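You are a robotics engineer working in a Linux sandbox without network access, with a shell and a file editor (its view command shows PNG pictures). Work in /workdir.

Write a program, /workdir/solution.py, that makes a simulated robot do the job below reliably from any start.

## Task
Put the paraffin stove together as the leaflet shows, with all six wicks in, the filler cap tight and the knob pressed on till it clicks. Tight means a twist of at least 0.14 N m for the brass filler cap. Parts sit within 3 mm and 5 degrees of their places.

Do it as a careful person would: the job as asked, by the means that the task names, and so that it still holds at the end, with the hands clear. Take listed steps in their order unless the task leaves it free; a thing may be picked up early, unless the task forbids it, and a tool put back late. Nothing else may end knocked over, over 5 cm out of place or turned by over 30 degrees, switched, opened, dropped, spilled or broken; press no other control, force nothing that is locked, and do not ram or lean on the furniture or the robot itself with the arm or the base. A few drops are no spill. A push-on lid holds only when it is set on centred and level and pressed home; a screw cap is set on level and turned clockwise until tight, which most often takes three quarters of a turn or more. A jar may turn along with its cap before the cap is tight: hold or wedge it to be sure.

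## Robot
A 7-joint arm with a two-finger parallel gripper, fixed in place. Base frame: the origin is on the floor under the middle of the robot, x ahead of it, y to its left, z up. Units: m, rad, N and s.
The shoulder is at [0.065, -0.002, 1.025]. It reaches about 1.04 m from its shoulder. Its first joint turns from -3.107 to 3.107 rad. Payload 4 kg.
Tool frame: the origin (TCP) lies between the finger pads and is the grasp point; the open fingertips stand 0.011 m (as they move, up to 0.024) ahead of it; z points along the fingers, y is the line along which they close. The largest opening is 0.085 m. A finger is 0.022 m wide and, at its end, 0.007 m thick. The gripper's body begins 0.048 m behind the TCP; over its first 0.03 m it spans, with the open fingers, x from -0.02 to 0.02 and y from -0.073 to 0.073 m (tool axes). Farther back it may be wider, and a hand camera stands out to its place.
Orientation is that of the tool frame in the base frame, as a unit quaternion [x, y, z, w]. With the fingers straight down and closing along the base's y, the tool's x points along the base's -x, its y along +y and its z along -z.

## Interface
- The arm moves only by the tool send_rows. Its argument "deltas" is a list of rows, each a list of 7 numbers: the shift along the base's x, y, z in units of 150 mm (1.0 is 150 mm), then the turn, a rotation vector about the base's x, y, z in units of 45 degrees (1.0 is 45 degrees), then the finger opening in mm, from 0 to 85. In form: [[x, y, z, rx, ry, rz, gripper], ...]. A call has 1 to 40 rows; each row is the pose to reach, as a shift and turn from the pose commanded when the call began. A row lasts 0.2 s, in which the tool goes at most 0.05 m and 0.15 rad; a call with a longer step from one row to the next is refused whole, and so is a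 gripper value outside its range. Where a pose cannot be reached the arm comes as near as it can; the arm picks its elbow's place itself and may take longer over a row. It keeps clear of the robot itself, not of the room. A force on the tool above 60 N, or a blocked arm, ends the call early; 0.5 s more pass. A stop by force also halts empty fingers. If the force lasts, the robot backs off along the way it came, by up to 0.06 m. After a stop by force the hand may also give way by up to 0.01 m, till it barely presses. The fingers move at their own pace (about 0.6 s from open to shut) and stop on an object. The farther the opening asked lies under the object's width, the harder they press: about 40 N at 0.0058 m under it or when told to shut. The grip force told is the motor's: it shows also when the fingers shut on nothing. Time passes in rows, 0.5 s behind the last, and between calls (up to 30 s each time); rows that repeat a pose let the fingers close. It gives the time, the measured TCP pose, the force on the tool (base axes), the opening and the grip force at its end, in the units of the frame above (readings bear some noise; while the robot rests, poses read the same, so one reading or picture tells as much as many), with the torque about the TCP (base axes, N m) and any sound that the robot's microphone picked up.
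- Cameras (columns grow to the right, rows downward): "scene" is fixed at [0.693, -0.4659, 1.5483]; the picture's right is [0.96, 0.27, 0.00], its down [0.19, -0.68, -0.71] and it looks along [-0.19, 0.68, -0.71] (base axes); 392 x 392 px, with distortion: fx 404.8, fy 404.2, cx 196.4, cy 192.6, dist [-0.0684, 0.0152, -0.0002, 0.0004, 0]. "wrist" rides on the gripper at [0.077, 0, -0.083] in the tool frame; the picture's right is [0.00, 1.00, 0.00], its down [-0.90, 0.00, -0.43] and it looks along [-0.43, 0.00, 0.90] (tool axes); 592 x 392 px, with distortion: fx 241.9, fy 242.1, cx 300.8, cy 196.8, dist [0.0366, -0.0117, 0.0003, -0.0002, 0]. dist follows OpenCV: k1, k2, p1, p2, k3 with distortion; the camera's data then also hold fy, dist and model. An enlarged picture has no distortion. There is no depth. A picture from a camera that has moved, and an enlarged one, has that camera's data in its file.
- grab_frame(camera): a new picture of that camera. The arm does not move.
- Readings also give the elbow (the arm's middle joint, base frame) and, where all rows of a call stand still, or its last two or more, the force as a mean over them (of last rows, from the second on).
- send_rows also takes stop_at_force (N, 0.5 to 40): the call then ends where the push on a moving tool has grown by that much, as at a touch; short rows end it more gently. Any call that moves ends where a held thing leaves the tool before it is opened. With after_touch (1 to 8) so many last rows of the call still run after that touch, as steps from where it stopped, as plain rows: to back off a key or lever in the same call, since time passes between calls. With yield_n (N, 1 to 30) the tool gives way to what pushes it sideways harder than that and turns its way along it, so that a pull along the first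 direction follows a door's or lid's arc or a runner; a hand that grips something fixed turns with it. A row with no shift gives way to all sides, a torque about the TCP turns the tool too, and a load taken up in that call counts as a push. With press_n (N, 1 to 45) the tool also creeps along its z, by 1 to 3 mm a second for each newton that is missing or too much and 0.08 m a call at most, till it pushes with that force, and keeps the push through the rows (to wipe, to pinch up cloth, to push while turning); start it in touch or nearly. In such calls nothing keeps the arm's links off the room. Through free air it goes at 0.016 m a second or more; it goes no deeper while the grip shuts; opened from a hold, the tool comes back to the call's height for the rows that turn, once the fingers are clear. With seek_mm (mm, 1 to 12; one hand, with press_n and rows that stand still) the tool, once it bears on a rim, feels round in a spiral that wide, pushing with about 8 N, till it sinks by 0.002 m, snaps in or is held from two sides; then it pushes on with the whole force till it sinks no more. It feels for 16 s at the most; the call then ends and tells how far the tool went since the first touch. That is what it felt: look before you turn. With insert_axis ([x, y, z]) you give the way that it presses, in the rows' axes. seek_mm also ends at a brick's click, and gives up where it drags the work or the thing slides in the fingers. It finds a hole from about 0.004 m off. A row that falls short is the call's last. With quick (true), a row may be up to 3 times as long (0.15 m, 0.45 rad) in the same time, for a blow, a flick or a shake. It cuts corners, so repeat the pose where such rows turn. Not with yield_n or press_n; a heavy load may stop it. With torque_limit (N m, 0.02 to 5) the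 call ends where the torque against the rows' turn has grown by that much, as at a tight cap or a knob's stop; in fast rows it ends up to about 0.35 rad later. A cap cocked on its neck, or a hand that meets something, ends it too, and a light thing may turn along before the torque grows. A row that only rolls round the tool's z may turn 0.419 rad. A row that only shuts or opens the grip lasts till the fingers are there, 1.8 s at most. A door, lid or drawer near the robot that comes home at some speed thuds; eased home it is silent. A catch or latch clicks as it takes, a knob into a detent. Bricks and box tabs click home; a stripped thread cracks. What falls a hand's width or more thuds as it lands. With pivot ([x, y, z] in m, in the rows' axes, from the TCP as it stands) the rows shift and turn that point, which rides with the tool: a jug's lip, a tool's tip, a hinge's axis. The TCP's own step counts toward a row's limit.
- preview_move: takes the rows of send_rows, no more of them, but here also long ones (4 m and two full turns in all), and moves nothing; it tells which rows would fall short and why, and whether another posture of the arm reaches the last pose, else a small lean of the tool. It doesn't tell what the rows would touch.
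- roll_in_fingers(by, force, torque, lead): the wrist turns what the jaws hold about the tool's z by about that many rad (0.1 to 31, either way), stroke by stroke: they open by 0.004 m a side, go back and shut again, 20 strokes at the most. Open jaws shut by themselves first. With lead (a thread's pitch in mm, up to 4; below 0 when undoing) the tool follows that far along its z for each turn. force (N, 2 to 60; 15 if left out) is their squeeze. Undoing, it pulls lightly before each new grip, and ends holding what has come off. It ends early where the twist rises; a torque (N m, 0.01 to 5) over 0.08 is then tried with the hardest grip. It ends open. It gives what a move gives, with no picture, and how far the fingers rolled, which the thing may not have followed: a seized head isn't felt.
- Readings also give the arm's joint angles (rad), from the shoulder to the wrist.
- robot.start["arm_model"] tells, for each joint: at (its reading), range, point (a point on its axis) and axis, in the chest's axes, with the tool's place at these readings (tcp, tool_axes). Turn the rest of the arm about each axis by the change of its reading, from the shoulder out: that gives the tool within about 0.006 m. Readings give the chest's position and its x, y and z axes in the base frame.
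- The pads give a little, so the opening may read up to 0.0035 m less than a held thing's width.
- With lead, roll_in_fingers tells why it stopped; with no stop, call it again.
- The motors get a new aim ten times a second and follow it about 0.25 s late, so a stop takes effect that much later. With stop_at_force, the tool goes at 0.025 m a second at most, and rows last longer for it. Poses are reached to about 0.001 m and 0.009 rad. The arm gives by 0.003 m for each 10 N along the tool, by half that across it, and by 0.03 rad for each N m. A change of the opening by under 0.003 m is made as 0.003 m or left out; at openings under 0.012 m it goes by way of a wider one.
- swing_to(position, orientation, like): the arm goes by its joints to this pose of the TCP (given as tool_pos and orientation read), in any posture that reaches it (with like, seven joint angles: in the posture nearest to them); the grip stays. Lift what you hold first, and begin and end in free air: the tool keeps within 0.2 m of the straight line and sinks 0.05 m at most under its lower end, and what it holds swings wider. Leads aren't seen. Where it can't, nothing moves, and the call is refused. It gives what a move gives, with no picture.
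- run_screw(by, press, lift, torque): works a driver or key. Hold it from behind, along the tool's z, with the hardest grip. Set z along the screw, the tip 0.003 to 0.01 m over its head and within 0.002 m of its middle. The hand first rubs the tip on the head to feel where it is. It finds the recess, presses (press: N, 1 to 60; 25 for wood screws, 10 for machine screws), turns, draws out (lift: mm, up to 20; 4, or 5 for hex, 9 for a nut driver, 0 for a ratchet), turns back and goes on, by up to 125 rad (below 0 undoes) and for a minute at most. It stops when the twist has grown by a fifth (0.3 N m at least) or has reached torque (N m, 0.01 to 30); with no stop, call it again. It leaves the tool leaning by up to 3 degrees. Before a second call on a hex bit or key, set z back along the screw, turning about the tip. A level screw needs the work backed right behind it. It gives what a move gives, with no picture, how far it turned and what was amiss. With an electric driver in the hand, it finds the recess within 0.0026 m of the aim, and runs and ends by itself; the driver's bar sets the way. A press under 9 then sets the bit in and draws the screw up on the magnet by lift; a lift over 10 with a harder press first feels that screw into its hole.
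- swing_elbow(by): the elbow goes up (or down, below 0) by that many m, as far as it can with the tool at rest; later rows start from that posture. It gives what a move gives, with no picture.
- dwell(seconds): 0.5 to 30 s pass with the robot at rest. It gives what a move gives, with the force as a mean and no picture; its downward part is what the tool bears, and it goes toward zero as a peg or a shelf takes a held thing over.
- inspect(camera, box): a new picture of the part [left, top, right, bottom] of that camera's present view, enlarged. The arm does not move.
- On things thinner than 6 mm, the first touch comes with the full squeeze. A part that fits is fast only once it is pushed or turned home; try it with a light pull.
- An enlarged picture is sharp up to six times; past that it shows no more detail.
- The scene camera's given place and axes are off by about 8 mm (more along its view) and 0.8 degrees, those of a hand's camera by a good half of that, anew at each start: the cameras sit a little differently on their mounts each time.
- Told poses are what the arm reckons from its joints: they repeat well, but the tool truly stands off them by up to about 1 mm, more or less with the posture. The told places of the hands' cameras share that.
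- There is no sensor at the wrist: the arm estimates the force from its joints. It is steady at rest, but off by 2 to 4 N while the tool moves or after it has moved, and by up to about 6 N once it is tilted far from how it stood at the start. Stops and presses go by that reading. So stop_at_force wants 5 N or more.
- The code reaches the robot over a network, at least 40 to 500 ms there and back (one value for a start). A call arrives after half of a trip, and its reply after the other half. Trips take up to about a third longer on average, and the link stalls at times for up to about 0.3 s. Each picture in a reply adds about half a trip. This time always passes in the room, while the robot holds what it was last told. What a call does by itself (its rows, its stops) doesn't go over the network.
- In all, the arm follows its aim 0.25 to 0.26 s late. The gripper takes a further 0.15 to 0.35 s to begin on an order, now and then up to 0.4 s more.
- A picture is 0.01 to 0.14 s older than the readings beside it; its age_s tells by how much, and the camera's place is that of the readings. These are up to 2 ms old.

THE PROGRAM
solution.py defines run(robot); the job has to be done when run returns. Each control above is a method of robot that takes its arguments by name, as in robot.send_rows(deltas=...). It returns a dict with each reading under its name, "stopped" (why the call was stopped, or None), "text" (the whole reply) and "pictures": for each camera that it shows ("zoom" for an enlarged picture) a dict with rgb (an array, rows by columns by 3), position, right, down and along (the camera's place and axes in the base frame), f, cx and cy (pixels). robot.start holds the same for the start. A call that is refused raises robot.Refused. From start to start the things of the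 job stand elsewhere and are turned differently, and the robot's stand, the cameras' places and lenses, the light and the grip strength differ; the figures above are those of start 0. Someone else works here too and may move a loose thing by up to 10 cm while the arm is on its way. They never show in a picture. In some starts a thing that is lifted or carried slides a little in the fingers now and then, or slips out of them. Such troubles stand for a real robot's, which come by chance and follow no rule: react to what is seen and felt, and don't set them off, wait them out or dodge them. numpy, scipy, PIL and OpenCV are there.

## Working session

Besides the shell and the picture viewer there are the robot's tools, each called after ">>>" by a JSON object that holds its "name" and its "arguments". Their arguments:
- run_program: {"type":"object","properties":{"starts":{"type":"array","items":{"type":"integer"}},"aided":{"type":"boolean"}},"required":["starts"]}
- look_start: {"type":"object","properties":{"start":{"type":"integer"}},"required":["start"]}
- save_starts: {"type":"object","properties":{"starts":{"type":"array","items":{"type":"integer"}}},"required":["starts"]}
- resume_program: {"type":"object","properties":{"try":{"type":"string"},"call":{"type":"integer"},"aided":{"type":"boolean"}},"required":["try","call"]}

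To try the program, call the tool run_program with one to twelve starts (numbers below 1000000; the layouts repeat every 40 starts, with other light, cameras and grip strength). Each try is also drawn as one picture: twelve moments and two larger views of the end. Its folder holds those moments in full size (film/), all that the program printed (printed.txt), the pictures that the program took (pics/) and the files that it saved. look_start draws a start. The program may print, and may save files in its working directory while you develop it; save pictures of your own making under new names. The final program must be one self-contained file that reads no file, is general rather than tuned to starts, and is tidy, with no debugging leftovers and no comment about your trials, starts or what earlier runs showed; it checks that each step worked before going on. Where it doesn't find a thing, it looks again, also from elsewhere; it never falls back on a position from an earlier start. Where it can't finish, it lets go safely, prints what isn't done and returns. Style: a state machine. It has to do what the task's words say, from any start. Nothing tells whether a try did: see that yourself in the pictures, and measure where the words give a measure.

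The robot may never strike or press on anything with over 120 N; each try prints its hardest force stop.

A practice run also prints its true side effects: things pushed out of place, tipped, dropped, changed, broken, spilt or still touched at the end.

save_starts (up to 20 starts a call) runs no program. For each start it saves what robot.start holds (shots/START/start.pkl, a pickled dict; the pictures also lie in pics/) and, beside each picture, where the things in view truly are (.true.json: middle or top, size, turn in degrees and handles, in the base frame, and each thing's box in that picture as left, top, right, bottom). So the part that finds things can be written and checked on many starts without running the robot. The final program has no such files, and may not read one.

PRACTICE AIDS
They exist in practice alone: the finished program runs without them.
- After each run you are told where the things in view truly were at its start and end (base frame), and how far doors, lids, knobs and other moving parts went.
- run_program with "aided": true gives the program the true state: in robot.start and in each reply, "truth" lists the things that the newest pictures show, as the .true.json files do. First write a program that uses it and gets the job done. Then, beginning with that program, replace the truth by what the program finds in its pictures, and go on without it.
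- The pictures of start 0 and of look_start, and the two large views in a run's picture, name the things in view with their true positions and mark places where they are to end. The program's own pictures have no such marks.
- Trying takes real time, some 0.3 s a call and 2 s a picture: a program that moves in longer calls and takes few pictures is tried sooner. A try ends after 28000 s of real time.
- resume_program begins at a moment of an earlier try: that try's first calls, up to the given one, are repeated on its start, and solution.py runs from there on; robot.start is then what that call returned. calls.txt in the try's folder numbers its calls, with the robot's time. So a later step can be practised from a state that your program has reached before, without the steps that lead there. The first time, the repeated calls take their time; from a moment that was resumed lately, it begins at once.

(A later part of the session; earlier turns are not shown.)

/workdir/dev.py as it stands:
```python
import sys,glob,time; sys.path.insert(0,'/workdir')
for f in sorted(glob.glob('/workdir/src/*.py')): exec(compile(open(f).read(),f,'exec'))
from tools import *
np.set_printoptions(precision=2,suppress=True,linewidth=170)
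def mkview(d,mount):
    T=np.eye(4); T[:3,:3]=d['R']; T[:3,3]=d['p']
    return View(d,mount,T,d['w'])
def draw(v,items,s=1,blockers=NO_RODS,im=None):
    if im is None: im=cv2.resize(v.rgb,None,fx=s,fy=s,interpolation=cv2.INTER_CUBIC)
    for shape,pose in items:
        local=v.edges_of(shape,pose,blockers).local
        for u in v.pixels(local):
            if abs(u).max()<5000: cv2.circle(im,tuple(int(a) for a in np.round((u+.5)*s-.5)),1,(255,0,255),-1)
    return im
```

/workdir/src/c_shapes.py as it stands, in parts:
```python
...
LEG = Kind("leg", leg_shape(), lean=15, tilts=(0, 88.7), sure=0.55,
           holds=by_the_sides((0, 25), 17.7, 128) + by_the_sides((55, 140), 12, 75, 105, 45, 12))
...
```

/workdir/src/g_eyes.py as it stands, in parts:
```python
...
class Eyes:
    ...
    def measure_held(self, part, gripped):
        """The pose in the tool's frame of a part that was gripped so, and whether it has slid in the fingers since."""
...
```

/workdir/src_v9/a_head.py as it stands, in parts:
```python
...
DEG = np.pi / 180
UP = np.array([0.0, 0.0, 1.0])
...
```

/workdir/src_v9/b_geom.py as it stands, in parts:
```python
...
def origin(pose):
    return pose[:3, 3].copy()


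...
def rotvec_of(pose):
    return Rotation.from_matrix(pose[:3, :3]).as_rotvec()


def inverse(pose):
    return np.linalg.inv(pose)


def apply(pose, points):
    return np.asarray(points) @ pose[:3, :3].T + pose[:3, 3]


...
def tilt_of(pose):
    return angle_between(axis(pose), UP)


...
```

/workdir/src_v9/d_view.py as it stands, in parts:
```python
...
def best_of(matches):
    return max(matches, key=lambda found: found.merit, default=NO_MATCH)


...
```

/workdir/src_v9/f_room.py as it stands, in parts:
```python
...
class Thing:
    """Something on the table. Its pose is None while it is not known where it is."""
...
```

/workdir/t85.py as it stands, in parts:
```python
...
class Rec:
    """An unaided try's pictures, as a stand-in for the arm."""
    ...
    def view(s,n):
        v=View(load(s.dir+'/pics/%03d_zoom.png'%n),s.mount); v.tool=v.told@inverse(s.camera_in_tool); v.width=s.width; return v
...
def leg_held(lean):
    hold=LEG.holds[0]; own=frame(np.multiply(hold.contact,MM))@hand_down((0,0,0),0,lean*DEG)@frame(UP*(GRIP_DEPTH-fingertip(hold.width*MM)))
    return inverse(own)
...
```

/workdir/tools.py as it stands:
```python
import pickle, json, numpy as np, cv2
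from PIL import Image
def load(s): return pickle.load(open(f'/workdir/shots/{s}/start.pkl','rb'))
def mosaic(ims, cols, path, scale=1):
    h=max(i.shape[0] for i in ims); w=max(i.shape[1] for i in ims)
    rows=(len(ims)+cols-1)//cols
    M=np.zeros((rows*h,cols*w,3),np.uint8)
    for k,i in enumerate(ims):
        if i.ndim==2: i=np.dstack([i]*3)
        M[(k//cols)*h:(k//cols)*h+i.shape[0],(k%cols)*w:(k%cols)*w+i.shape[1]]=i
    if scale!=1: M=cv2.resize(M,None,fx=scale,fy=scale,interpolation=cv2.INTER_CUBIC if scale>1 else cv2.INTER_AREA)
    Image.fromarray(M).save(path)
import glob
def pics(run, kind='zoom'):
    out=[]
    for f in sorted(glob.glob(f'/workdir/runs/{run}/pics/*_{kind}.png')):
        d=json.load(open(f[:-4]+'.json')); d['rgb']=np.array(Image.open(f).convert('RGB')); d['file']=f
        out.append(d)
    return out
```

```bash
cd /workdir && grep -n "def beats" -A8 src/d_view.py; grep -n "LEG" src/c_shapes.py; cat src/d_view.py
```

```text
211:    def beats(self, other):
212-        """Whether it explains the pictures clearly better than a match that is likelier in itself."""
213-        return self.merit > 1.2 * other.merit + 5 and self.score > other.score + 0.15
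214-
215-
216-NO_MATCH = Match(0, 0, None)
217-
218-
219-def best_of(matches):
313:LEG = Kind("leg", leg_shape(), lean=15, tilts=(0, 88.7), sure=0.55,
332:    *[Step(LEG, at + UP * 55, 85, drop=14) for at in SOCKETS],


# ---------------------------------------------------------------- pictures

def fingertip(width):
    """How far the fingertips stand ahead of the TCP at this opening."""
    return np.sqrt(0.0575 ** 2 - (width / 2 - 0.0057) ** 2) - 0.033


def finger_boxes(width):
    """Boxes in the tool frame round what the wrist camera sees of the hand."""
    tip, half = fingertip(width), width / 2
    links = [[[-0.014, max(half - 0.008, 0.003), -0.1], [0.014, half + out * MM, tip - back * MM]]
             for out, back in ((16, 38), (33, 44), (40, 51), (47, 59), (56, 66))]
    one_side = np.array([
        [[-0.012, half - 0.0005, tip - 0.040], [0.012, half + 0.008, tip + 0.001]],
        [[-0.008, half, tip - 0.040], [0.008, half + 0.015, tip - 0.004]],
        [[-0.030, 0.0, -0.1], [0.030, 0.04, -0.066]], *links])
    return np.vstack([one_side, one_side * [1, -1, 1]])


def between_pads(points, width):
    """Which of these points in the tool frame lie between the finger pads."""
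    return (abs(points - UP * (fingertip(width) - 0.019)) < (0.011, width / 2 + 0.002, 0.018)).all(-1)


# Points on edges in a shape's frame and in the camera's, with their normals in the picture, their cues, and how much
# of their length shows.
Edges = namedtuple("Edges", "points local normals cues weights")

NO_RODS = np.zeros((0, 9))
WHITE = 300     # the tone toward which a colour cast fades


class Mount:
    """What has been learnt about a camera."""

    def __init__(self):
        self.offset = np.eye(4)     # where it truly sits, seen from where the robot tells that it sits
        self.anchor = None          # edges of the hand in a picture: points in the tool's frame, planes and weights
        self.gains = np.ones(3)     # what takes the colour cast out of its red, green and blue

    def balance(self, grey):
        """Sets the gains from the colour in which something grey shows."""
        cast = np.log((grey + 1) / (WHITE - grey) / (1.02, 1.05, 0.94))
        self.gains = np.exp(-0.8 * np.clip(cast - cast.mean(), -0.3, 0.3))


class View:
    """A picture, with its camera and the hand that shows in it."""

    def __init__(self, picture, mount, tool=None, width=None):
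        self.rgb = picture["rgb"]
        self.focal, self.centre = picture["f"], np.array([picture["cx"], picture["cy"]])
        self.size = np.array(self.rgb.shape[1::-1])
        self.told = frame(picture["position"])
        u, _, vt = np.linalg.svd(np.transpose([picture["right"], picture["down"], picture["along"]]))
        self.told[:3, :3] = u @ vt
        self.mount, self.tool, self.width = mount, tool, width
        self._layers = {}

    @property
    def camera(self):
        return self.told @ self.mount.offset

    @cached_property
    def smooth(self):
        tones, gains = cv2.GaussianBlur(self.rgb.astype(np.float32), (0, 0), 1.1), self.mount.gains.astype(np.float32)
        return tones * gains / (1 + (gains - 1) * tones / WHITE)

    @cached_property
    def _edges(self):
        """The picture's edge pixels, and the direction across each in units of a bin."""
        tone = np.sqrt(self.smooth + 10) * 250
        dx, dy = cv2.Sobel(tone, -1, 1, 0), cv2.Sobel(tone, -1, 0, 1)
        xx, xy, yy = (dx * dx).sum(2), (dx * dy).sum(2), (dy * dy).sum(2)
        strength = np.sqrt(xx + yy)
        across = np.arctan2(2 * xy, xx - yy) / 2
        floor = np.clip(np.percentile(strength, 25), 30, 150)
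        slope = [np.clip(strength * part(across), -32000, 32000).astype(np.int16) for part in (np.cos, np.sin)]
        return cv2.Canny(*slope, 2.5 * floor, 5 * floor, L2gradient=True) > 0, across * EDGE_BINS / np.pi

    def region_of(self, seeds):
        """The smooth patches of the picture in which these points lie."""
        tone = np.log(cv2.GaussianBlur(self.smooth, (0, 0), 0.8) + 25)
        slope = norm(np.dstack([cv2.Sobel(tone, -1, 1, 0), cv2.Sobel(tone, -1, 0, 1)])) / 8
        smooth = cv2.erode((slope < 0.035).astype(np.uint8), np.ones((3, 3)))
        labels = cv2.connectedComponents(smooth, connectivity=4)[1]
        pixels = self.project(seeds)
        columns, rows = pixels[self.holds(pixels)].astype(int).T
        votes = np.bincount(labels[rows, columns], minlength=labels.max() + 1)
        votes[0] = 0
        return cv2.dilate((votes >= 4)[labels].astype(np.uint8), np.ones((5, 5))) > 0

    def layer(self, index):
        """Each pixel's distance from the nearest edge of one direction, or from the nearest pixel of one colour."""
        if index not in self._layers:
            if index < EDGE_BINS:
                edges, across = self._edges
                marked = edges & (abs(wrap(across - index, EDGE_BINS)) < 0.85)
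            else:
                marked = list(COLOURS.values())[index - EDGE_BINS](*cv2.split(self.smooth))
            self._layers[index] = np.minimum(cv2.distanceTransform((~marked).astype(np.uint8), cv2.DIST_L2, 3), 999)
        return self._layers[index]

    def pixels(self, local):
        """Where points given in the camera's frame fall in the picture."""
        return local[..., :2] / np.maximum(local[..., 2:], 1e-3) * self.focal + self.centre

    def project(self, points):
        return self.pixels(apply(inverse(self.camera), points))

    def holds(self, pixels, margin=2):
        return ((pixels >= margin) & (pixels < self.size - 1 - margin)).all(-1)

    def colours(self, points):
        columns, rows = np.clip(self.project(points), 0, self.size - 1).astype(int).T
        return self.smooth[rows, columns]

    def tones(self, points):
        """How bright the picture is at these points."""
        return self.colours(points).sum(1)

    def shown(self, points, rods=NO_RODS):
        """Those of these points that are in view, past the hand and these solids."""
        return points[self.holds(self.project(points)) & self.unhidden(points, rods)]

    def on_plane(self, pixels, z):
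        """The points at height z that these pixels show."""
        rays = np.c_[(pixels - self.centre) / self.focal, np.ones(len(pixels))] @ self.camera[:3, :3].T
        return origin(self.camera) + rays * (z - self.camera[2, 3]) / np.minimum(rays[:, 2:], -1e-3)

    def unhidden(self, points, rods):
        """Which points neither the hand nor one of these solids hides."""
        eye = origin(self.camera)
        hidden = behind_rods(points, eye, rods)
        if self.tool is not None:
            to_tool = inverse(self.tool)
            hidden |= behind_boxes(apply(to_tool, points), apply(to_tool, eye), finger_boxes(self.width))
        return ~hidden

    def edges_of(self, shape, pose, blockers):
        """The edges of a shape that are not hidden."""
        eye = apply(inverse(pose), origin(self.camera))
        edges = shape.edges_from(eye)
        edges = edges[~behind_rods(edges[:, 0:3] + shape.dark * (edges[:, 0:3] - eye), eye, shape.rods)]
        edges = edges[self.unhidden(apply(pose, edges[:, 0:3]), blockers)]
        to_camera = inverse(self.camera) @ pose
        local = apply(to_camera, edges[:, 0:3])
        sight_plane = np.cross(unit(local), edges[:, 3:6] @ to_camera[:3, :3].T)
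        sight_plane *= np.sign((sight_plane * (edges[:, 6:9] @ to_camera[:3, :3].T)).sum(1) + 1e-12)[:, None]
        return Edges(edges[:, 0:3], local, unit(sight_plane[:, :2]), edges[:, 9:12], norm(sight_plane))

    def paints_of(self, shape, pose, blockers):
        """The colour marks of a shape that are neither hidden nor in the fingers' shade: their points and layers."""
        paints = np.vstack([shape.paints, shape.halos_from(apply(inverse(pose), origin(self.camera)))])
        seen = self.unhidden(apply(pose, paints[:, :3]), np.vstack([place_rods(pose, shape.rods), blockers]))
        if self.tool is not None:
            seen &= ~between_pads(apply(inverse(self.tool) @ pose, paints[:, :3]), min(self.width, 0.012))
        return paints[seen, :3], paints[seen, 3].astype(int)

    def agreement(self, points, layers, weights, poses, tolerance):
        """For each pose of these marks: the weight of those that agree with the picture, and of those in it."""
        hits, counts = np.zeros(len(poses)), np.zeros(len(poses))
        to_camera = np.tensordot(inverse(self.camera)[:3], poses.T, (1, 1)).astype(np.float32)
        points, weights = np.c_[points, np.ones(len(points))].astype(np.float32), weights.astype(np.float32)
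        for index in np.unique(layers):
            (x, y, z), weight = points[layers == index] @ to_camera, weights[layers == index]
            scale = np.float32(self.focal) / np.maximum(z, 1e-3)
            u, v = x * scale + np.float32(self.centre[0]), y * scale + np.float32(self.centre[1])
            distance = cv2.remap(self.layer(index), u, v, cv2.INTER_NEAREST, borderValue=-1)
            limit = np.float32(tolerance) * scale * (1 if index < EDGE_BINS else 0.5) + 1.2
            inside = distance >= 0
            hits += weight @ (np.maximum(1 - (distance / limit) ** 2, 0) * inside)
            counts += weight @ inside
        return np.array([hits, counts])

    def find_edges(self, pixels, normals, cues, reach):
        """Looks along each normal, up to reach pixels either way, for an edge: its offset, and a weight."""
        steps = np.arange(-np.ceil(reach) - 1, np.ceil(reach) + 1.1, 0.5)
        line = (pixels[:, None] + steps[:, None] * normals[:, None]).astype(np.float32)
        colours = cv2.remap(self.smooth, line[..., 0], line[..., 1], cv2.INTER_LINEAR)
        fall = (colours[:, :-4] - colours[:, 4:]) / 2
        strength = np.where(cues.any(1)[:, None], (fall * cues[:, None]).sum(2), norm(fall) * 0.8)
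        before, here, after = strength[:, :-2], strength[:, 1:-1], strength[:, 2:]
        steps = steps[3:-3]
        peaks = (here >= before) & (here > after) & (here > 1.2)
        merit = np.sqrt(np.maximum(here, 0)) * peaks * np.exp(-0.7 * (steps / reach) ** 2)
        best = np.arange(len(pixels)), merit.argmax(1)
        bend = np.minimum(before[best] - 2 * here[best] + after[best], -1e-6)
        offsets = steps[best[1]] + 0.25 * (before[best] - after[best]) / bend * peaks[best]
        inside = self.holds(line[:, 0]) & self.holds(line[:, -1])
        return offsets, peaks[best] * inside * np.minimum(here[best] / 5, 1)


# ---------------------------------------------------------------- finding shapes in pictures

NO_SHIFT = np.zeros((1, 3))
CELL = 0.09
PLAY_UNITS = np.repeat([MM, DEG], 3)
SCATTER = np.vstack([np.zeros(6), np.random.default_rng(0).uniform(-1, 1, (6000, 6))])


class Match(namedtuple("Match", "score size pose")):
    """A pose of a shape, the share of its edges and colours that the pictures confirm, and how much of it shows."""

    @property
    def merit(self):
        return (self.score - 0.1) * self.size

    def beats(self, other):
        """Whether it explains the pictures clearly better than a match that is likelier in itself."""
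        return self.merit > 1.2 * other.merit + 5 and self.score > other.score + 0.15


NO_MATCH = Match(0, 0, None)


def best_of(matches):
    return max(matches, key=lambda found: found.merit, default=NO_MATCH)


def clearest(matches):
    return max(matches, key=lambda found: found.score, default=NO_MATCH)


def match_among(views, shape, pose, trials, tolerance, blockers):
    """The best of these trial poses, which all lie near a pose."""
    edge, paint = np.zeros((2, len(trials))), np.zeros((2, len(trials)))
    middles = trials[:, :3, :3] @ shape.middle + trials[:, :3, 3]
    box = np.array(list(product(*zip(middles.min(0) - shape.extent, middles.max(0) + shape.extent))))
    for view in views:
        corners = view.project(box)
        if (corners.max(0) < 0).any() or (corners.min(0) > view.size).any():
            continue
        edges = view.edges_of(shape, pose, blockers)
        bins = np.round(np.arctan2(*edges.normals.T[::-1]) * EDGE_BINS / np.pi).astype(int) % EDGE_BINS
        edge += view.agreement(edges.points, bins, edges.weights, trials, tolerance)
        points, layers = view.paints_of(shape, pose, blockers)
        paint += view.agreement(points, layers, np.ones(len(layers)), trials, tolerance)
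    few = 0.06 * (len(shape.edges) + 2 * len(shape.sides))
    scores = edge[0] / (edge[1] + few) * (paint[0] + 1) / (paint[1] + 1.5)
    best = scores.argmax()
    return Match(scores[best], edge[1, best], trials[best])


def match(views, shape, pose, shifts=NO_SHIFT, tolerance=0.7 * MM, blockers=NO_RODS):
    """Tries a shape at each shift from a pose and gives the best."""
    trials = np.tile(pose, (len(shifts), 1, 1))
    trials[:, :3, 3] += shifts
    return match_among(views, shape, pose, trials, tolerance, blockers)


def best_match(views, shape, poses, shifts=NO_SHIFT, tolerance=0.7 * MM, blockers=NO_RODS):
    return best_of(match(views, shape, pose, shifts, tolerance, blockers) for pose in poses)


def hunt(views, shape, pose, spans, pivot, blockers=NO_RODS):
    """Closes in on a pose that is off by up to three shifts (mm) and three turns (degrees) in the frame pivot."""
    spans, on_pivot = spans * PLAY_UNITS, inverse(pivot) @ pose
    levers = np.r_[1, 1, 1, norm(np.cross(np.eye(3)[:, None], apply(on_pivot, shape.skin))).max(1)]
    sizes = MM * 1.15 ** np.arange(30)
    while True:
        counts = np.maximum(2 * spans * levers / sizes[:, None], 1).prod(1)
        size = sizes[np.argmax(counts < len(SCATTER) / 2)]
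        offsets = SCATTER[:int(4 * counts[0]) + 20] * spans
        trials = frames(offsets[:, :3], offsets[:, 3:])
        found = match_among(views, shape, pivot @ on_pivot, pivot @ trials @ on_pivot, max(0.8 * size, MM), blockers)
        if size == sizes[0]:
            return found
        on_pivot = inverse(pivot) @ found.pose
        spans = np.minimum(spans, np.maximum(spans / 2, size / levers)) * 0.9


def sight(view, shape, pose, reach, blockers):
    """Pairs a shape's edge points with edges in a picture, each given as a plane through the camera."""
    edges = view.edges_of(shape, pose, blockers)
    points, local, normals, cues, weights = (part[view.holds(view.pixels(edges.local))] for part in edges)
    if not len(points):
        return view, points, local, weights
    pixels, pixel_size = view.pixels(local), np.median(local[:, 2]) / view.focal
    offsets, strengths = view.find_edges(pixels, normals, cues, max(reach / pixel_size, 1.5))
    rays = (pixels + offsets[:, None] * normals - view.centre) / view.focal
    planes = unit(np.c_[normals, -(normals * rays).sum(1)])
    return view, points, planes, weights * strengths / (0.4 * MM + pixel_size) ** 2


def fit(views, shape, pose, play, pivot=None, blockers=NO_RODS, reaches=(1.5, 1, 0.6, 0.5), apparent=None):
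    """Moves a shape till its edges lie on those in the pictures.

    play tells how far the pose may be off: three shifts (mm) and three turns (degrees) in the frame pivot.
    reaches tell how far (mm) edges are looked for in each round. Given the pose at which the shape appears in each
    single view, the camera's mount is fitted too.
    """
    pivot = pose if pivot is None else pivot
    mount = views[0].mount
    play = np.r_[play, (4, 4, 8, 0.6, 0.6, 0.6) if apparent else np.zeros(6)] * np.tile(PLAY_UNITS, 2)
    change = np.r_[np.zeros(6), origin(mount.offset), rotvec_of(mount.offset)]
    fitted = pose
    for number, reach in enumerate(np.multiply(reaches, MM)):
        apart = apparent and number == 0
        sights = [sight(view, shape, apparent[k] if apart else fitted, reach, blockers) for k, view in enumerate(views)]
        for softness in (30, 10, 3, 1, 1, 1) if apart else (1, 1, 1, 1):
            matrix, vector = np.eye(12), -change / np.maximum(play, 1e-9) * (play > 0)
            for view, points, planes, weights in sights:
                to_camera = inverse(view.camera)
                local = apply(to_camera @ fitted, points)
                errors = (local * planes).sum(1)
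                pivot_planes = planes @ (to_camera @ pivot)[:3, :3]
                levers = apply(inverse(pivot) @ fitted, points) - change[:3]
                slopes = play * np.c_[pivot_planes, np.cross(levers, pivot_planes), -planes, -np.cross(local, planes)]
                weighted = slopes.T * (weights / (1 + (3 * errors / reach / softness) ** 2))
                matrix, vector = matrix + weighted @ slopes, vector - weighted @ errors
                if apparent and mount.anchor:
                    points, planes, weights = mount.anchor
                    local = apply(to_camera @ view.tool, points)
                    slopes = play * np.c_[np.zeros((len(points), 6)), -planes, -np.cross(local, planes)]
                    weighted = slopes.T * weights
                    matrix, vector = matrix + weighted @ slopes, vector - weighted @ (local * planes).sum(1)
            change += play * np.linalg.solve(matrix, vector)
            fitted = pivot @ frame(change[0:3], change[3:6]) @ inverse(pivot) @ pose
            if apparent:
                mount.offset = frame(change[6:9], change[9:12])
    return match(views, shape, fitted, blockers=blockers)


def scan(views, shape, stances, cells, step, count, ground=None, blockers=NO_RODS):
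    """Tries a shape in each stance all over these cells, resting on the ground. Gives the best matches that differ."""
    found, best, square = [], [], grid(CELL / 2, step)
    for stance in stances:
        underside = shape.underside(stance, 1.6 * step) if ground else None
        for cell in cells:
            pose = moved(stance, cell)
            shifts = ground.rests(underside + cell, pose, shape, square, step) if ground else square
            if len(shifts):
                usual = shifts.mean(0)
                found.append(match(views, shape, moved(pose, usual), shifts - usual, step * 0.7, blockers))
    for candidate in sorted(found, key=lambda other: -other.merit):
        if len(best) < count and all(shape.apart(candidate.pose, other.pose) > 5 * step for other in best):
            best.append(candidate)
    return best


def settle(views, shape, pose, reach, turn=0.0, blockers=NO_RODS):
    """Fits a thing that rests as in this pose, but may stand up to reach away and be turned up to turn."""
    step = max(reach / 12, 0.8 * MM)
    poses = [turned(pose, UP * angle, apply(pose, shape.middle)) for angle in np.arange(-turn, turn + 1e-6, 2 * DEG)]
    rough = best_match(views, shape, poses, grid(reach, step), max(step, 1.2 * MM), blockers).pose
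    play = (3, 3, 0.3, 0, 0, 2 if turn else 0)
    stayed, shifted = (fit(views, shape, start, play, frame(apply(start, shape.middle)), blockers)
                       for start in (pose, rough))
    return stayed if stayed.score > shifted.score - 0.02 else shifted


def polish(views, shape, pose, step, spins, blockers):
    """Fits a thing in all its freedoms, from a pose that is off by a step or two and by any of these spins."""
    cube = np.array(list(product((-1, -0.5, 0, 0.5, 1), repeat=3)))
    pose = best_match(views, shape, [pose @ spin(angle) for angle in spins], cube * step, step * 0.7, blockers).pose
    for size in (step, 0.6 * step, 0.35 * step):
        turns = grid(1, 1) * size / shape.extent * 1.3
        poses = [pose @ turned(np.eye(4), turn, shape.middle) for turn in turns]
        pose = best_match(views, shape, poses, cube * size * 1.5, max(size * 0.7, MM), blockers).pose
    play = (2, 2, 2, 4, 4, 3 if len(spins) > 1 else 0)
    return fit(views, shape, pose, play, pose @ frame(shape.middle), blockers)
```

```bash
cd /workdir && cat src/c_shapes.py
```

```text
# ---------------------------------------------------------------- what the things look like

COLOURS = {
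    "red": lambda r, g, b: (r > 2.2 * g + 8) & (r > 2.2 * b + 8),
    "brass": lambda r, g, b: (r > 1.15 * g) & (r < 2.2 * g) & (r > 2.4 * b + 8),
    "green": lambda r, g, b: (g > 1.45 * r + 3) & (g > 1.15 * b),
    "wood": lambda r, g, b: (r > 1.02 * g) & (g > 1.15 * b) & (r < 4 * b) & (r > 90),
    "pale": lambda r, g, b: (b > 0.5 * r) & (r > 0.97 * b) & (g < 1.15 * r) & (r > 55),
    "black": lambda r, g, b: (r < 55) & (g < 45) & (b < 45) & (g < 1.3 * r + 4),
    "dull": lambda r, g, b: (r < 2 * b + 5) & (b < r + 2) & (g < 1.05 * r + 2) & (g > 0.7 * r) & (r > 20) & (r < 170),
    "drab": lambda r, g, b: (r < 1.9 * b + 10) & (b < 1.4 * r + 10) & (g < 1.25 * r + 8) & (g > 0.65 * r - 8),
    "grey": lambda r, g, b: (r < 1.5 * b + 10) & (b < 1.4 * r + 10) & (g < 1.25 * r + 8) & (g > 0.7 * r - 8),
}
COLOURS.update({"not " + name: lambda r, g, b, test=COLOURS[name]: ~test(r, g, b) for name in ("red", "brass", "wood")})
EDGE_BINS = 8

# An edge's cue is the mix of red, green and blue that is stronger inside the edge than outside it.
ANY, LIGHT, RED, GREEN = np.zeros(3), unit([1, 1, 1]), np.array([1, 0, 0]), np.array([0, 1, 0])
REDDER, GREENER, WARMER = unit([1, -1, 0]), unit([-1, 1, 0]), unit([1, 0, -1])


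def circle(count):
    return compass((np.arange(count) + 0.5) * 2 * np.pi / count)


def marks_round(radius):
    """The directions in which a circle of this radius (mm) is sampled."""
    return circle(int(np.clip(8 * np.sqrt(radius), 12, 60)))


def layer_of(colour):
    return EDGE_BINS + list(COLOURS).index(colour)


class Shape:
    """The edges, colours and solids of a rigid thing. Its z runs up its axis from its foot."""

    def __init__(self, dark=False):
        self.dark = dark                    # whether only its outline shows
        self.edges = np.zeros((0, 12))      # point, tangent, outward direction, cue
        self.sides = np.zeros((0, 5))       # radius, height, cue of points on the outline of a round side
        self.paints = np.zeros((0, 4))      # point, layer of its colour
        self.halos = []                     # radius, layer of a colour that shows all round the thing
        self.rods = np.zeros((0, 9))
        self._surfaces = {}

    def _add_edges(self, points, tangents, outward, cue):
        rows = np.hstack(np.broadcast_arrays(points * MM, tangents, outward, cue))
        self.edges = np.vstack([self.edges, rows])
        return self

    def rim(self, radius, z, cue=ANY, at=0):
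        out = marks_round(radius)
        return self._add_edges(at + out * radius + UP * z, np.cross(UP, out), out, cue)

    def line(self, a, b, outward, cue=ANY, spacing=7):
        along = np.subtract(b, a)
        return self._add_edges(np.linspace(a, b, int(norm(along) / spacing) + 2), unit(along), unit(outward), cue)

    def side(self, radius, bottom, top, cue=ANY):
        heights = np.linspace(bottom, top, int(1.5 * np.sqrt(top - bottom)) + 1)
        self.sides = np.vstack([self.sides] + [[radius * MM, z * MM, *cue] for z in heights])
        return self

    def dab(self, colour, *points):
        self.paints = np.vstack([self.paints, np.c_[np.multiply(points, MM), np.full(len(points), layer_of(colour))]])
        return self

    def paint(self, colour, radius, *heights, at=0):
        return self.dab(colour, *[at + out * radius + UP * z for z in heights for out in marks_round(radius)[::2]])

    def halo(self, colour, radius):
        self.halos.append((radius * MM, layer_of(colour)))
        return self

    def rod(self, a, b, inner, outer):
        along = np.subtract(b, a)
        row = [*np.multiply(a, MM), *unit(along), norm(along) * MM, inner * MM, outer * MM]
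        self.rods = np.vstack([self.rods, row])
        return self

    def tube(self, inner, outer, bottom, top, at=0):
        return self.rod(at + UP * bottom, at + UP * top, inner, outer)

    def include(self, other, pose):
        """Adds the rims, colours and solids of another shape at a pose."""
        turn = pose[:3, :3].T
        edges = other.edges
        self.edges = np.vstack([self.edges, np.c_[apply(pose, edges[:, 0:3]), edges[:, 3:6] @ turn,
                                                  edges[:, 6:9] @ turn, edges[:, 9:12]]])
        self.paints = np.vstack([self.paints, np.c_[apply(pose, other.paints[:, :3]), other.paints[:, 3]]])
        self.rods = np.vstack([self.rods, place_rods(pose, other.rods)])

    def edges_from(self, eye):
        """All edges as they appear from a point in the shape's own frame."""
        rows = [self.edges]
        radius, z, cue = self.sides[:, 0:1], self.sides[:, 1:2], self.sides[:, 2:]
        aside = np.arccos(np.minimum(radius[:, 0] / max(norm(eye[:2]), 1e-6), 1))
        for sign in (-1, 1):
            out = compass(bearing(eye) + sign * aside)
            rows.append(np.hstack(np.broadcast_arrays(out * radius + UP * z, UP, out, cue))[aside > 0.5])
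        return np.vstack(rows)

    def halos_from(self, eye):
        """The colour marks round the shape as it appears from a point in its own frame."""
        ring = apply(frame(rotvec=swing(UP, eye - self.middle)), circle(24))
        marks = [np.c_[self.middle + ring * radius, np.full(len(ring), layer)] for radius, layer in self.halos]
        return np.reshape(marks, (-1, 4))

    def surface(self, spacing):
        """Points on the sides and ends of the solids, at most this far apart."""
        if spacing not in self._surfaces:
            points = []
            for rod in self.rods:
                length, inner, outer = rod[6:9]
                rings = [(outer, z) for z in np.linspace(0, length, int(length / spacing) + 2)]
                rings += product(np.arange(outer - spacing, inner, -spacing), (0, length))
                own = [circle(int(2 * np.pi * radius / spacing) + 6) * radius + UP * z for radius, z in rings]
                points.append(apply(frame(rod[0:3], swing(UP, rod[3:6])), np.vstack(own)))
            self._surfaces[spacing] = np.vstack(points)
        return self._surfaces[spacing]

    def underside(self, pose, spacing):
        """The lowest points of the shape at a pose, about this far apart."""
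        points = apply(pose, self.surface(spacing))
        points = points[points[:, 2].argsort()]
        return points[np.unique(np.round(points[:, :2] / spacing) @ (1000, 1), return_index=True)[1]]

    def flipped(self, pose):
        """The pose turned end for end."""
        return pose @ turned(np.eye(4), (np.pi, 0, 0), self.middle)

    def apart(self, pose, other):
        """How far any point of the shape has to go from one pose to the other."""
        return norm(apply(pose, self.skin) - apply(other, self.skin)).max()

    @property
    def skin(self):
        return self.surface(30 * MM)

    @cached_property
    def middle(self):
        return (self.skin.min(0) + self.skin.max(0)) / 2

    @cached_property
    def extent(self):
        return norm(self.skin - self.middle).max()


DECK = 85
TUBES = [33 * compass(angle * DEG) for angle in range(0, 360, 60)]
SOCKETS = [82 * compass(angle * DEG) for angle in (90, 210, 330)]
NECK = 84 * compass(-90 * DEG)
SPINDLE = 84 * compass(30 * DEG)
RACK_HOLES = [np.array([x, y, 5.0]) for x in range(-84, 85, 42) for y in (-22, 22)]


def strips_shape():
    """The pale strips on the sides of the wide open fingers, in the tool's frame."""
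    shape = Shape()
    for side in (1, -1):
        for y, outward in ((44.2 * side, -side), (49.55 * side, side)):
            shape.line((11, y, -23), (11, y, 6), (0, outward, 0), LIGHT, 2.5)
        shape.line((11, 45.4 * side, -26.1), (11, 48.4 * side, -26.1), -UP, LIGHT, 0.5)
        shape.rod((0, 47 * side, -26), (0, 47 * side, 9), 0, 3)
    return shape


def tank_shape():
    shape = Shape().tube(0, 104, 0, 48).tube(0, 95, 48, 56).tube(0, 78, 56, 60)
    shape.tube(0, 24.5, 56, DECK).tube(0, 16.4, DECK, 92).tube(41.1, 61.5, 56, DECK).tube(47.7, 52.4, DECK, 92)
    shape.tube(0, 3, 56, 99, SPINDLE).tube(0, 7, 56, 87, SPINDLE).tube(0, 11, 56, 100, NECK)
    shape.rim(16.4, 92).rim(41.1, DECK, -LIGHT).rim(52.4, 92).rim(61.5, DECK, REDDER)
    shape.rim(104.1, 48, GREENER).rim(8.7, 100, -RED, NECK).rim(11, 100, RED, NECK)
    shape.paint("green", 72, 62).paint("green", 92, 57).paint("brass", 10, 100, at=NECK)
    for at in TUBES:
        shape.rim(8.56, DECK, RED, at).tube(5.3, 8.56, 56, DECK, at)
    for at in SOCKETS:
        shape.rim(7.96, DECK, -GREEN, at).rim(10.6, DECK, GREEN, at).tube(6.3, 10.6, 56, DECK, at)
    return shape


def rack_shape():
    shape = Shape()
    for sign in (-1, 1):
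        shape.line((-98, 40 * sign, 22), (98, 40 * sign, 22), (0, sign, 0))
        shape.line((100.5 * sign, -38, 22), (100.5 * sign, 38, 22), (sign, 0, 0))
        for y in (7.5 * sign, 22 * sign, 29 * sign):
            shape.rod((-100, y, 11), (100, y, 11), 0, 11)
    for x, y in product(range(-63, 64, 42), (-28, 0, 28)):
        shape.dab("wood", (x, y, 22))
    for x, y in [*product((-80, -30, 30, 80), (-53, 53)), *product((-113, 113), (-20, 20))]:
        shape.dab("not wood", (x, y, 0))
    return shape


def knob_shape():
    shape = Shape().tube(0, 13.9, 0, 16.5).tube(0, 12.4, 16.5, 18)
    shape.rim(13.9, 16.5, RED).rim(13.9, 0, REDDER).rim(4, 0, -RED).side(14.2, 2, 15, REDDER)
    return shape.paint("red", 10, 0, 18).paint("red", 4, 18).paint("red", 14, 8).halo("not red", 19.5)


def cap_shape():
    shape = Shape().tube(0, 15.8, 0, 15.8).tube(0, 14.8, 15.8, 17)
    shape.rim(16, 16, RED).rim(15.8, -0.5, WARMER).rim(12, 0, -RED).side(16, 2, 14, WARMER)
    shape.paint("brass", 12, 17).paint("brass", 5, 17).paint("brass", 16, 8).paint("brass", 14.5, 0)
    return shape.halo("not brass", 21)


def wick_shape():
    shape = Shape().tube(0, 5, 3, 52).tube(0, 4, 0, 54)
    shape.rim(4, 54.2).rim(4.95, 16.6).rim(5, 3.8).side(4.75, 19, 51).side(4.85, 5, 15)
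    return shape.paint("pale", 2.5, 54).paint("pale", 5, 28, 38, 48).paint("brass", 5, 5, 9, 13)


def inner_shape():
    shape = Shape().tube(0, 23, 0, 59).tube(0, 22, 59, 60)
    shape.rim(21.9, 60.2).rim(23, 58).rim(22.9, 0).rim(20, 0).side(23, 4, 56)
    return shape.paint("dull", 17, 60).paint("dull", 8, 60).paint("grey", 23, 20, 40)


def outer_shape():
    shape = Shape().tube(41.5, 44.4, 0, 70)
    shape.rim(41.5, 70).rim(44.4, 70).rim(41.5, 0).rim(44.4, 0).side(44.4, 4, 66)
    return shape.paint("drab", 43, 0, 70)


def chimney_shape():
    shape = Shape().tube(56.1, 59, 0, 95)
    shape.rim(56.1, 95, -GREEN).rim(59, 95).rim(56.1, 0, -GREENER).rim(59, 0, GREENER).side(59, 4, 91, GREENER)
    return shape.paint("green", 57.5, 0, 95).paint("green", 59, 45).paint("green", 56, 45)


def leg_shape():
    shape = Shape().tube(0, 6, 0, 132).tube(0, 9, 132, 135).tube(0, 4, 135, 139).tube(0, 2, 139, 147)
    shape.rim(8.9, 135).rim(8.9, 132).rim(4.1, 135.4).rim(1, 147).rim(6, 1.8).side(5.95, 4, 66).side(5.95, 70, 128)
    for z in range(137, 147):
        shape.side(np.interp(z, (139, 147), (4, 1)), z, z)
    return shape.paint("grey", 6.5, 135).paint("grey", 6, 110)


def ring_shape():
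    shape = Shape(dark=True).tube(61.9, 76, 0, 4).tube(88, 104.8, 0, 4).tube(101.4, 104.8, 4, 16.6)
    shape.rim(61.9, 0, LIGHT).rim(61.9, 4, LIGHT).rim(104.8, 16.6, -LIGHT).rim(104.8, 0, -LIGHT)
    for at in SOCKETS:
        shape.rim(4.3, 2, LIGHT, at)
    return shape.paint("black", 70, 0, 4).paint("black", 95, 0, 4)


def pan_shape():
    shape = Shape().tube(52.7, 60, 0, 8.5).tube(52.7, 71, 8.5, 10.6)
    shape.rim(52.7, 10.6).rim(71, 10.6).paint("grey", 62, 10.6)
    for quarter in range(4):
        along, across = compass(quarter * 90 * DEG), compass((quarter + 1) * 90 * DEG)
        shape.rod(UP * 28.5, UP * 28.5 + along * 71, 0, 2.5).rod(UP * 20, UP * 20 + along * 71, 0, 2.5)
        for out in (across, -across):
            shape.line(along * 8 + out * 2.5 + UP * 31, along * 68 + out * 2.5 + UP * 31, out)
    return shape


# A way to hold a part. The pads close on the point contact (mm), where the part is width (mm) thick. They close along
# the shape's y, and the angle between the fingers and the part's axis lies within leans; or, rolled, along its axis.
# The hand may come slewed (a rotation vector) where the closing jaws turn the part into line. Angles are in degrees.
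Hold = namedtuple("Hold", "leans contact width cost slew roll", defaults=(0, (0, 0, 0), 0))


def by_the_sides(leans, width, *heights):
    return [Hold(leans, (0, 0, z), width, 0.5 * rank) for rank, z in enumerate(heights)]


def by_the_ends(length):
    return [Hold((0, 0), (0, 0, length / 2), length, 1, roll=roll) for roll in (90, -90)]


def by_the_wall(leans, radius, z, width, cant=0):
    return [Hold(leans, (0, side * radius, z), width, 0.3 * cant, (-side * cant, 0, 0)) for side in (1, -1)]


class Kind:
    """A kind of thing and how it is handled.

    symmetry: the turn (degrees) about its axis after which it looks the same; 0 if it is round.
    lean: the angle (degrees) between the fingers and its axis that suits it best.
    grip_turn: its holds are as good after any turn about its axis by a multiple of this angle (degrees).
    tilts: the angles (degrees) between its axis and the vertical at which it rests on a bare table.
    reversible: whether its two ends are alike.
    sure: the score at which a match of it ends a search.
    """

    def __init__(self, name, shape, holds=(), symmetry=0, lean=10, grip_turn=15, tilts=(0, 90, 180), reversible=False,
                 sure=0.58):
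        self.name, self.shape, self.holds, self.tilts, self.reversible = name, shape, holds, tilts, reversible
        self.symmetry, self.lean, self.grip_turn, self.sure = symmetry * DEG, lean * DEG, grip_turn * DEG, sure


TANK = Kind("tank", tank_shape(), symmetry=360, tilts=[0])
RACK = Kind("rack", rack_shape(), symmetry=180, tilts=[0])
KNOB = Kind("knob", knob_shape(),
            by_the_sides((0, 120), 27.5, 11) + by_the_sides((125, 180), 27.5, 7) + by_the_ends(18))
CAP = Kind("filler cap", cap_shape(),
           by_the_sides((0, 120), 31.6, 10.5) + by_the_sides((125, 180), 31.6, 6.5) + by_the_ends(17))
WICK = Kind("wick", wick_shape(), lean=15, sure=0.45,
            holds=[*by_the_sides((0, 30), 10, 48), *by_the_sides((35, 130), 10, 42, 50, 28, 8),
                   *by_the_sides((135, 180), 10, 8), *by_the_ends(54)])
INNER = Kind("inner sleeve", inner_shape(), lean=15,
             holds=[*by_the_sides((0, 30), 45, 46), *by_the_sides((35, 130), 45, 40, 52, 14),
                    *by_the_sides((135, 180), 45, 16), *by_the_ends(60)])
OUTER = Kind("outer sleeve", outer_shape(), by_the_wall((0, 20), 43, 61, 4) + by_the_wall((25, 50), 43, 59, 4),
             tilts=(0, 90), reversible=True)
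CHIMNEY = Kind("chimney", chimney_shape(), by_the_wall((0, 50), 57.5, 84, 2.5), tilts=(0, 90), reversible=True)
LEG = Kind("leg", leg_shape(), lean=15, tilts=(0, 88.7), sure=0.55,
           holds=by_the_sides((0, 25), 17.7, 128) + by_the_sides((55, 140), 12, 75, 105, 45, 12))
RING = Kind("top ring", ring_shape(), symmetry=120, lean=0, tilts=[0],
            holds=[*by_the_wall((5, 10), 103.1, 14.4, 2.5),
                   *(hold for cant in (0, 8, 16) for hold in by_the_wall((0, 0), 103.1, 12.5, 2.5, cant))])
PAN = Kind("pan support", pan_shape(), symmetry=90, lean=25, grip_turn=90, tilts=[0], sure=0.66,
           holds=[Hold((0, 50), (-out, 0, 20), 6, 0.1 * abs(slew) + 0.03 * (out - 24), (0, 0, slew))
                  for out in (24, 36) for slew in (0, -12, 12, -22, 22)])

# seat: where the part's foot comes to rest (mm, tank's frame). entry: its foot's height where it meets its guide.
# drop: from how far over its seat it slides home by itself. sink: how far it goes down when it is made fast.
Step = namedtuple("Step", "kind seat entry drop sink", defaults=(0, 0))
STEPS = [
    Step(KNOB, SPINDLE + UP * 89.4, 99, sink=1.1),
    Step(CAP, NECK + UP * 92, 100, sink=4),
    *[Step(WICK, TUBES[k] + UP * 55, 85, drop=21) for k in (1, 2, 0, 3, 5, 4)],
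    Step(INNER, UP * DECK, 109),
    Step(OUTER, UP * DECK, 109),
    Step(CHIMNEY, UP * DECK, 106),
    *[Step(LEG, at + UP * 55, 85, drop=14) for at in SOCKETS],
    Step(RING, UP * 190, 202),
    Step(PAN, UP * 185.5, 195),
]
```

```bash
cd /workdir && cat > t86.py <<'EOF'
from t85 import *
R=Rec('035_start32'); R.width=.0177; leg=Thing(LEG); g=leg_held(25); ims=[]
print('mount',origin(R.mount.offset)*1e3,rotvec_of(R.mount.offset)/DEG)
fits=[]; f0=dev.fit
def f(*a,**k): r=f0(*a,**k); fits.append(r); return r
dev.fit=f
for n in [338,340,346,394]:
    R.queue=[n]; R.tool=R.view(n).tool; fits.clear(); new,slid=R.E.measure_held(leg,g)
    for m in fits:
        rel=inverse(R.tool@g)@m.pose
        print(n,'%.2f/%.1f'%(m.score,m.merit),'foot',np.round(origin(rel)*1e3,1),'collar',np.round((apply(rel,UP*.133)-UP*.133)*1e3,1),'tilt %.1f'%(tilt_of(rel)/DEG))
    if n in (338,394):
        v=R.view(n)
        for m in (fits[0],best_of(fits[2:])): ims.append(draw(v,[(LEG.shape,m.pose)]))
print([i.shape for i in map(np.array,ims)])
ims=[np.array(i)[60:330,190:410] for i in ims]
mosaic(ims,4,'/workdir/tmp/show.png',2)
EOF
timeout 550 python t86.py; grep -n "def draw" -A22 dev.py; grep -n "def mosaic" -A12 dev.py
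```

```text
mount [-0.    6.83 -6.08] [0.7  0.61 0.28]
338 0.49/24.6 foot [ 0.  -0.3 -0. ] collar [-0.2 -0.3 -0. ] tilt 0.1
338 0.50/25.6 foot [-0.1 -0.4 -0. ] collar [-0.2 -0.3 -0. ] tilt 0.1
338 0.53/30.0 foot [ -1.1  -0.3 -18.7] collar [ -2.1  -0.5 -18.7] tilt 0.5
338 0.56/29.5 foot [ 6.5 -2.1 -4.6] collar [-0.5 -0.4 -4.8] tilt 3.1
338 0.55/29.2 foot [ 6.7 -2.3  1.6] collar [ 0.2 -0.3  1.5] tilt 2.9
340 0.50/25.1 foot [ 0.  -0.2 -0. ] collar [-0.2 -0.3 -0. ] tilt 0.1
340 0.50/25.8 foot [-0.  -0.3  0. ] collar [-0.2 -0.2  0. ] tilt 0.1
340 0.62/34.6 foot [ 7.1 -0.5 -2.8] collar [-0.3 -0.3 -3. ] tilt 3.2
340 0.60/33.2 foot [ 7.1 -0.5 -1.5] collar [-0.2 -0.3 -1.7] tilt 3.2
340 0.63/35.2 foot [ 7.8 -2.3 -1.3] collar [-0.2 -0.3 -1.6] tilt 3.6
346 0.51/25.7 foot [-0.  -0.2  0. ] collar [-0.2 -0.3  0. ] tilt 0.1
346 0.52/26.7 foot [-0.  -0.2  0. ] collar [-0.1 -0.3  0. ] tilt 0.0
346 0.61/33.2 foot [ 9.  -3.4 -5.2] collar [-0.5 -0.3 -5.5] tilt 4.3
346 0.61/33.5 foot [ 9.2 -3.3  0.3] collar [-0.  -0.3 -0.1] tilt 4.2
346 0.48/28.1 foot [  9.6  -1.9 -20.6] collar [ -2.9  -0.5 -21.2] tilt 5.4
394 0.50/25.3 foot [ 0.  -0.2 -0. ] collar [-0.2 -0.3 -0. ] tilt 0.1
394 0.51/26.2 foot [ 0.  -0.3 -0. ] collar [-0.2 -0.3 -0. ] tilt 0.1
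394 0.64/35.4 foot [ 7.2 -1.  -5.8] collar [-0.7 -0.2 -6. ] tilt 3.4
394 0.64/35.6 foot [ 7.2 -1.  -5.7] collar [-0.6 -0.2 -5.9] tilt 3.4
394 0.64/35.7 foot [ 7.2 -1.  -5.9] collar [-0.7 -0.2 -6.1] tilt 3.4
[(393, 592, 3), (393, 592, 3), (393, 592, 3), (393, 592, 3)]
8:def draw(v,items,s=1,blockers=NO_RODS,im=None):
9-    if im is None: im=cv2.resize(v.rgb,None,fx=s,fy=s,interpolation=cv2.INTER_CUBIC)
10-    for shape,pose in items:
11-        local=v.edges_of(shape,pose,blockers).local
12-        for u in v.pixels(local):
13-            if abs(u).max()<5000: cv2.circle(im,tuple(int(a) for a in np.round((u+.5)*s-.5)),1,(255,0,255),-1)
14-    return im
```

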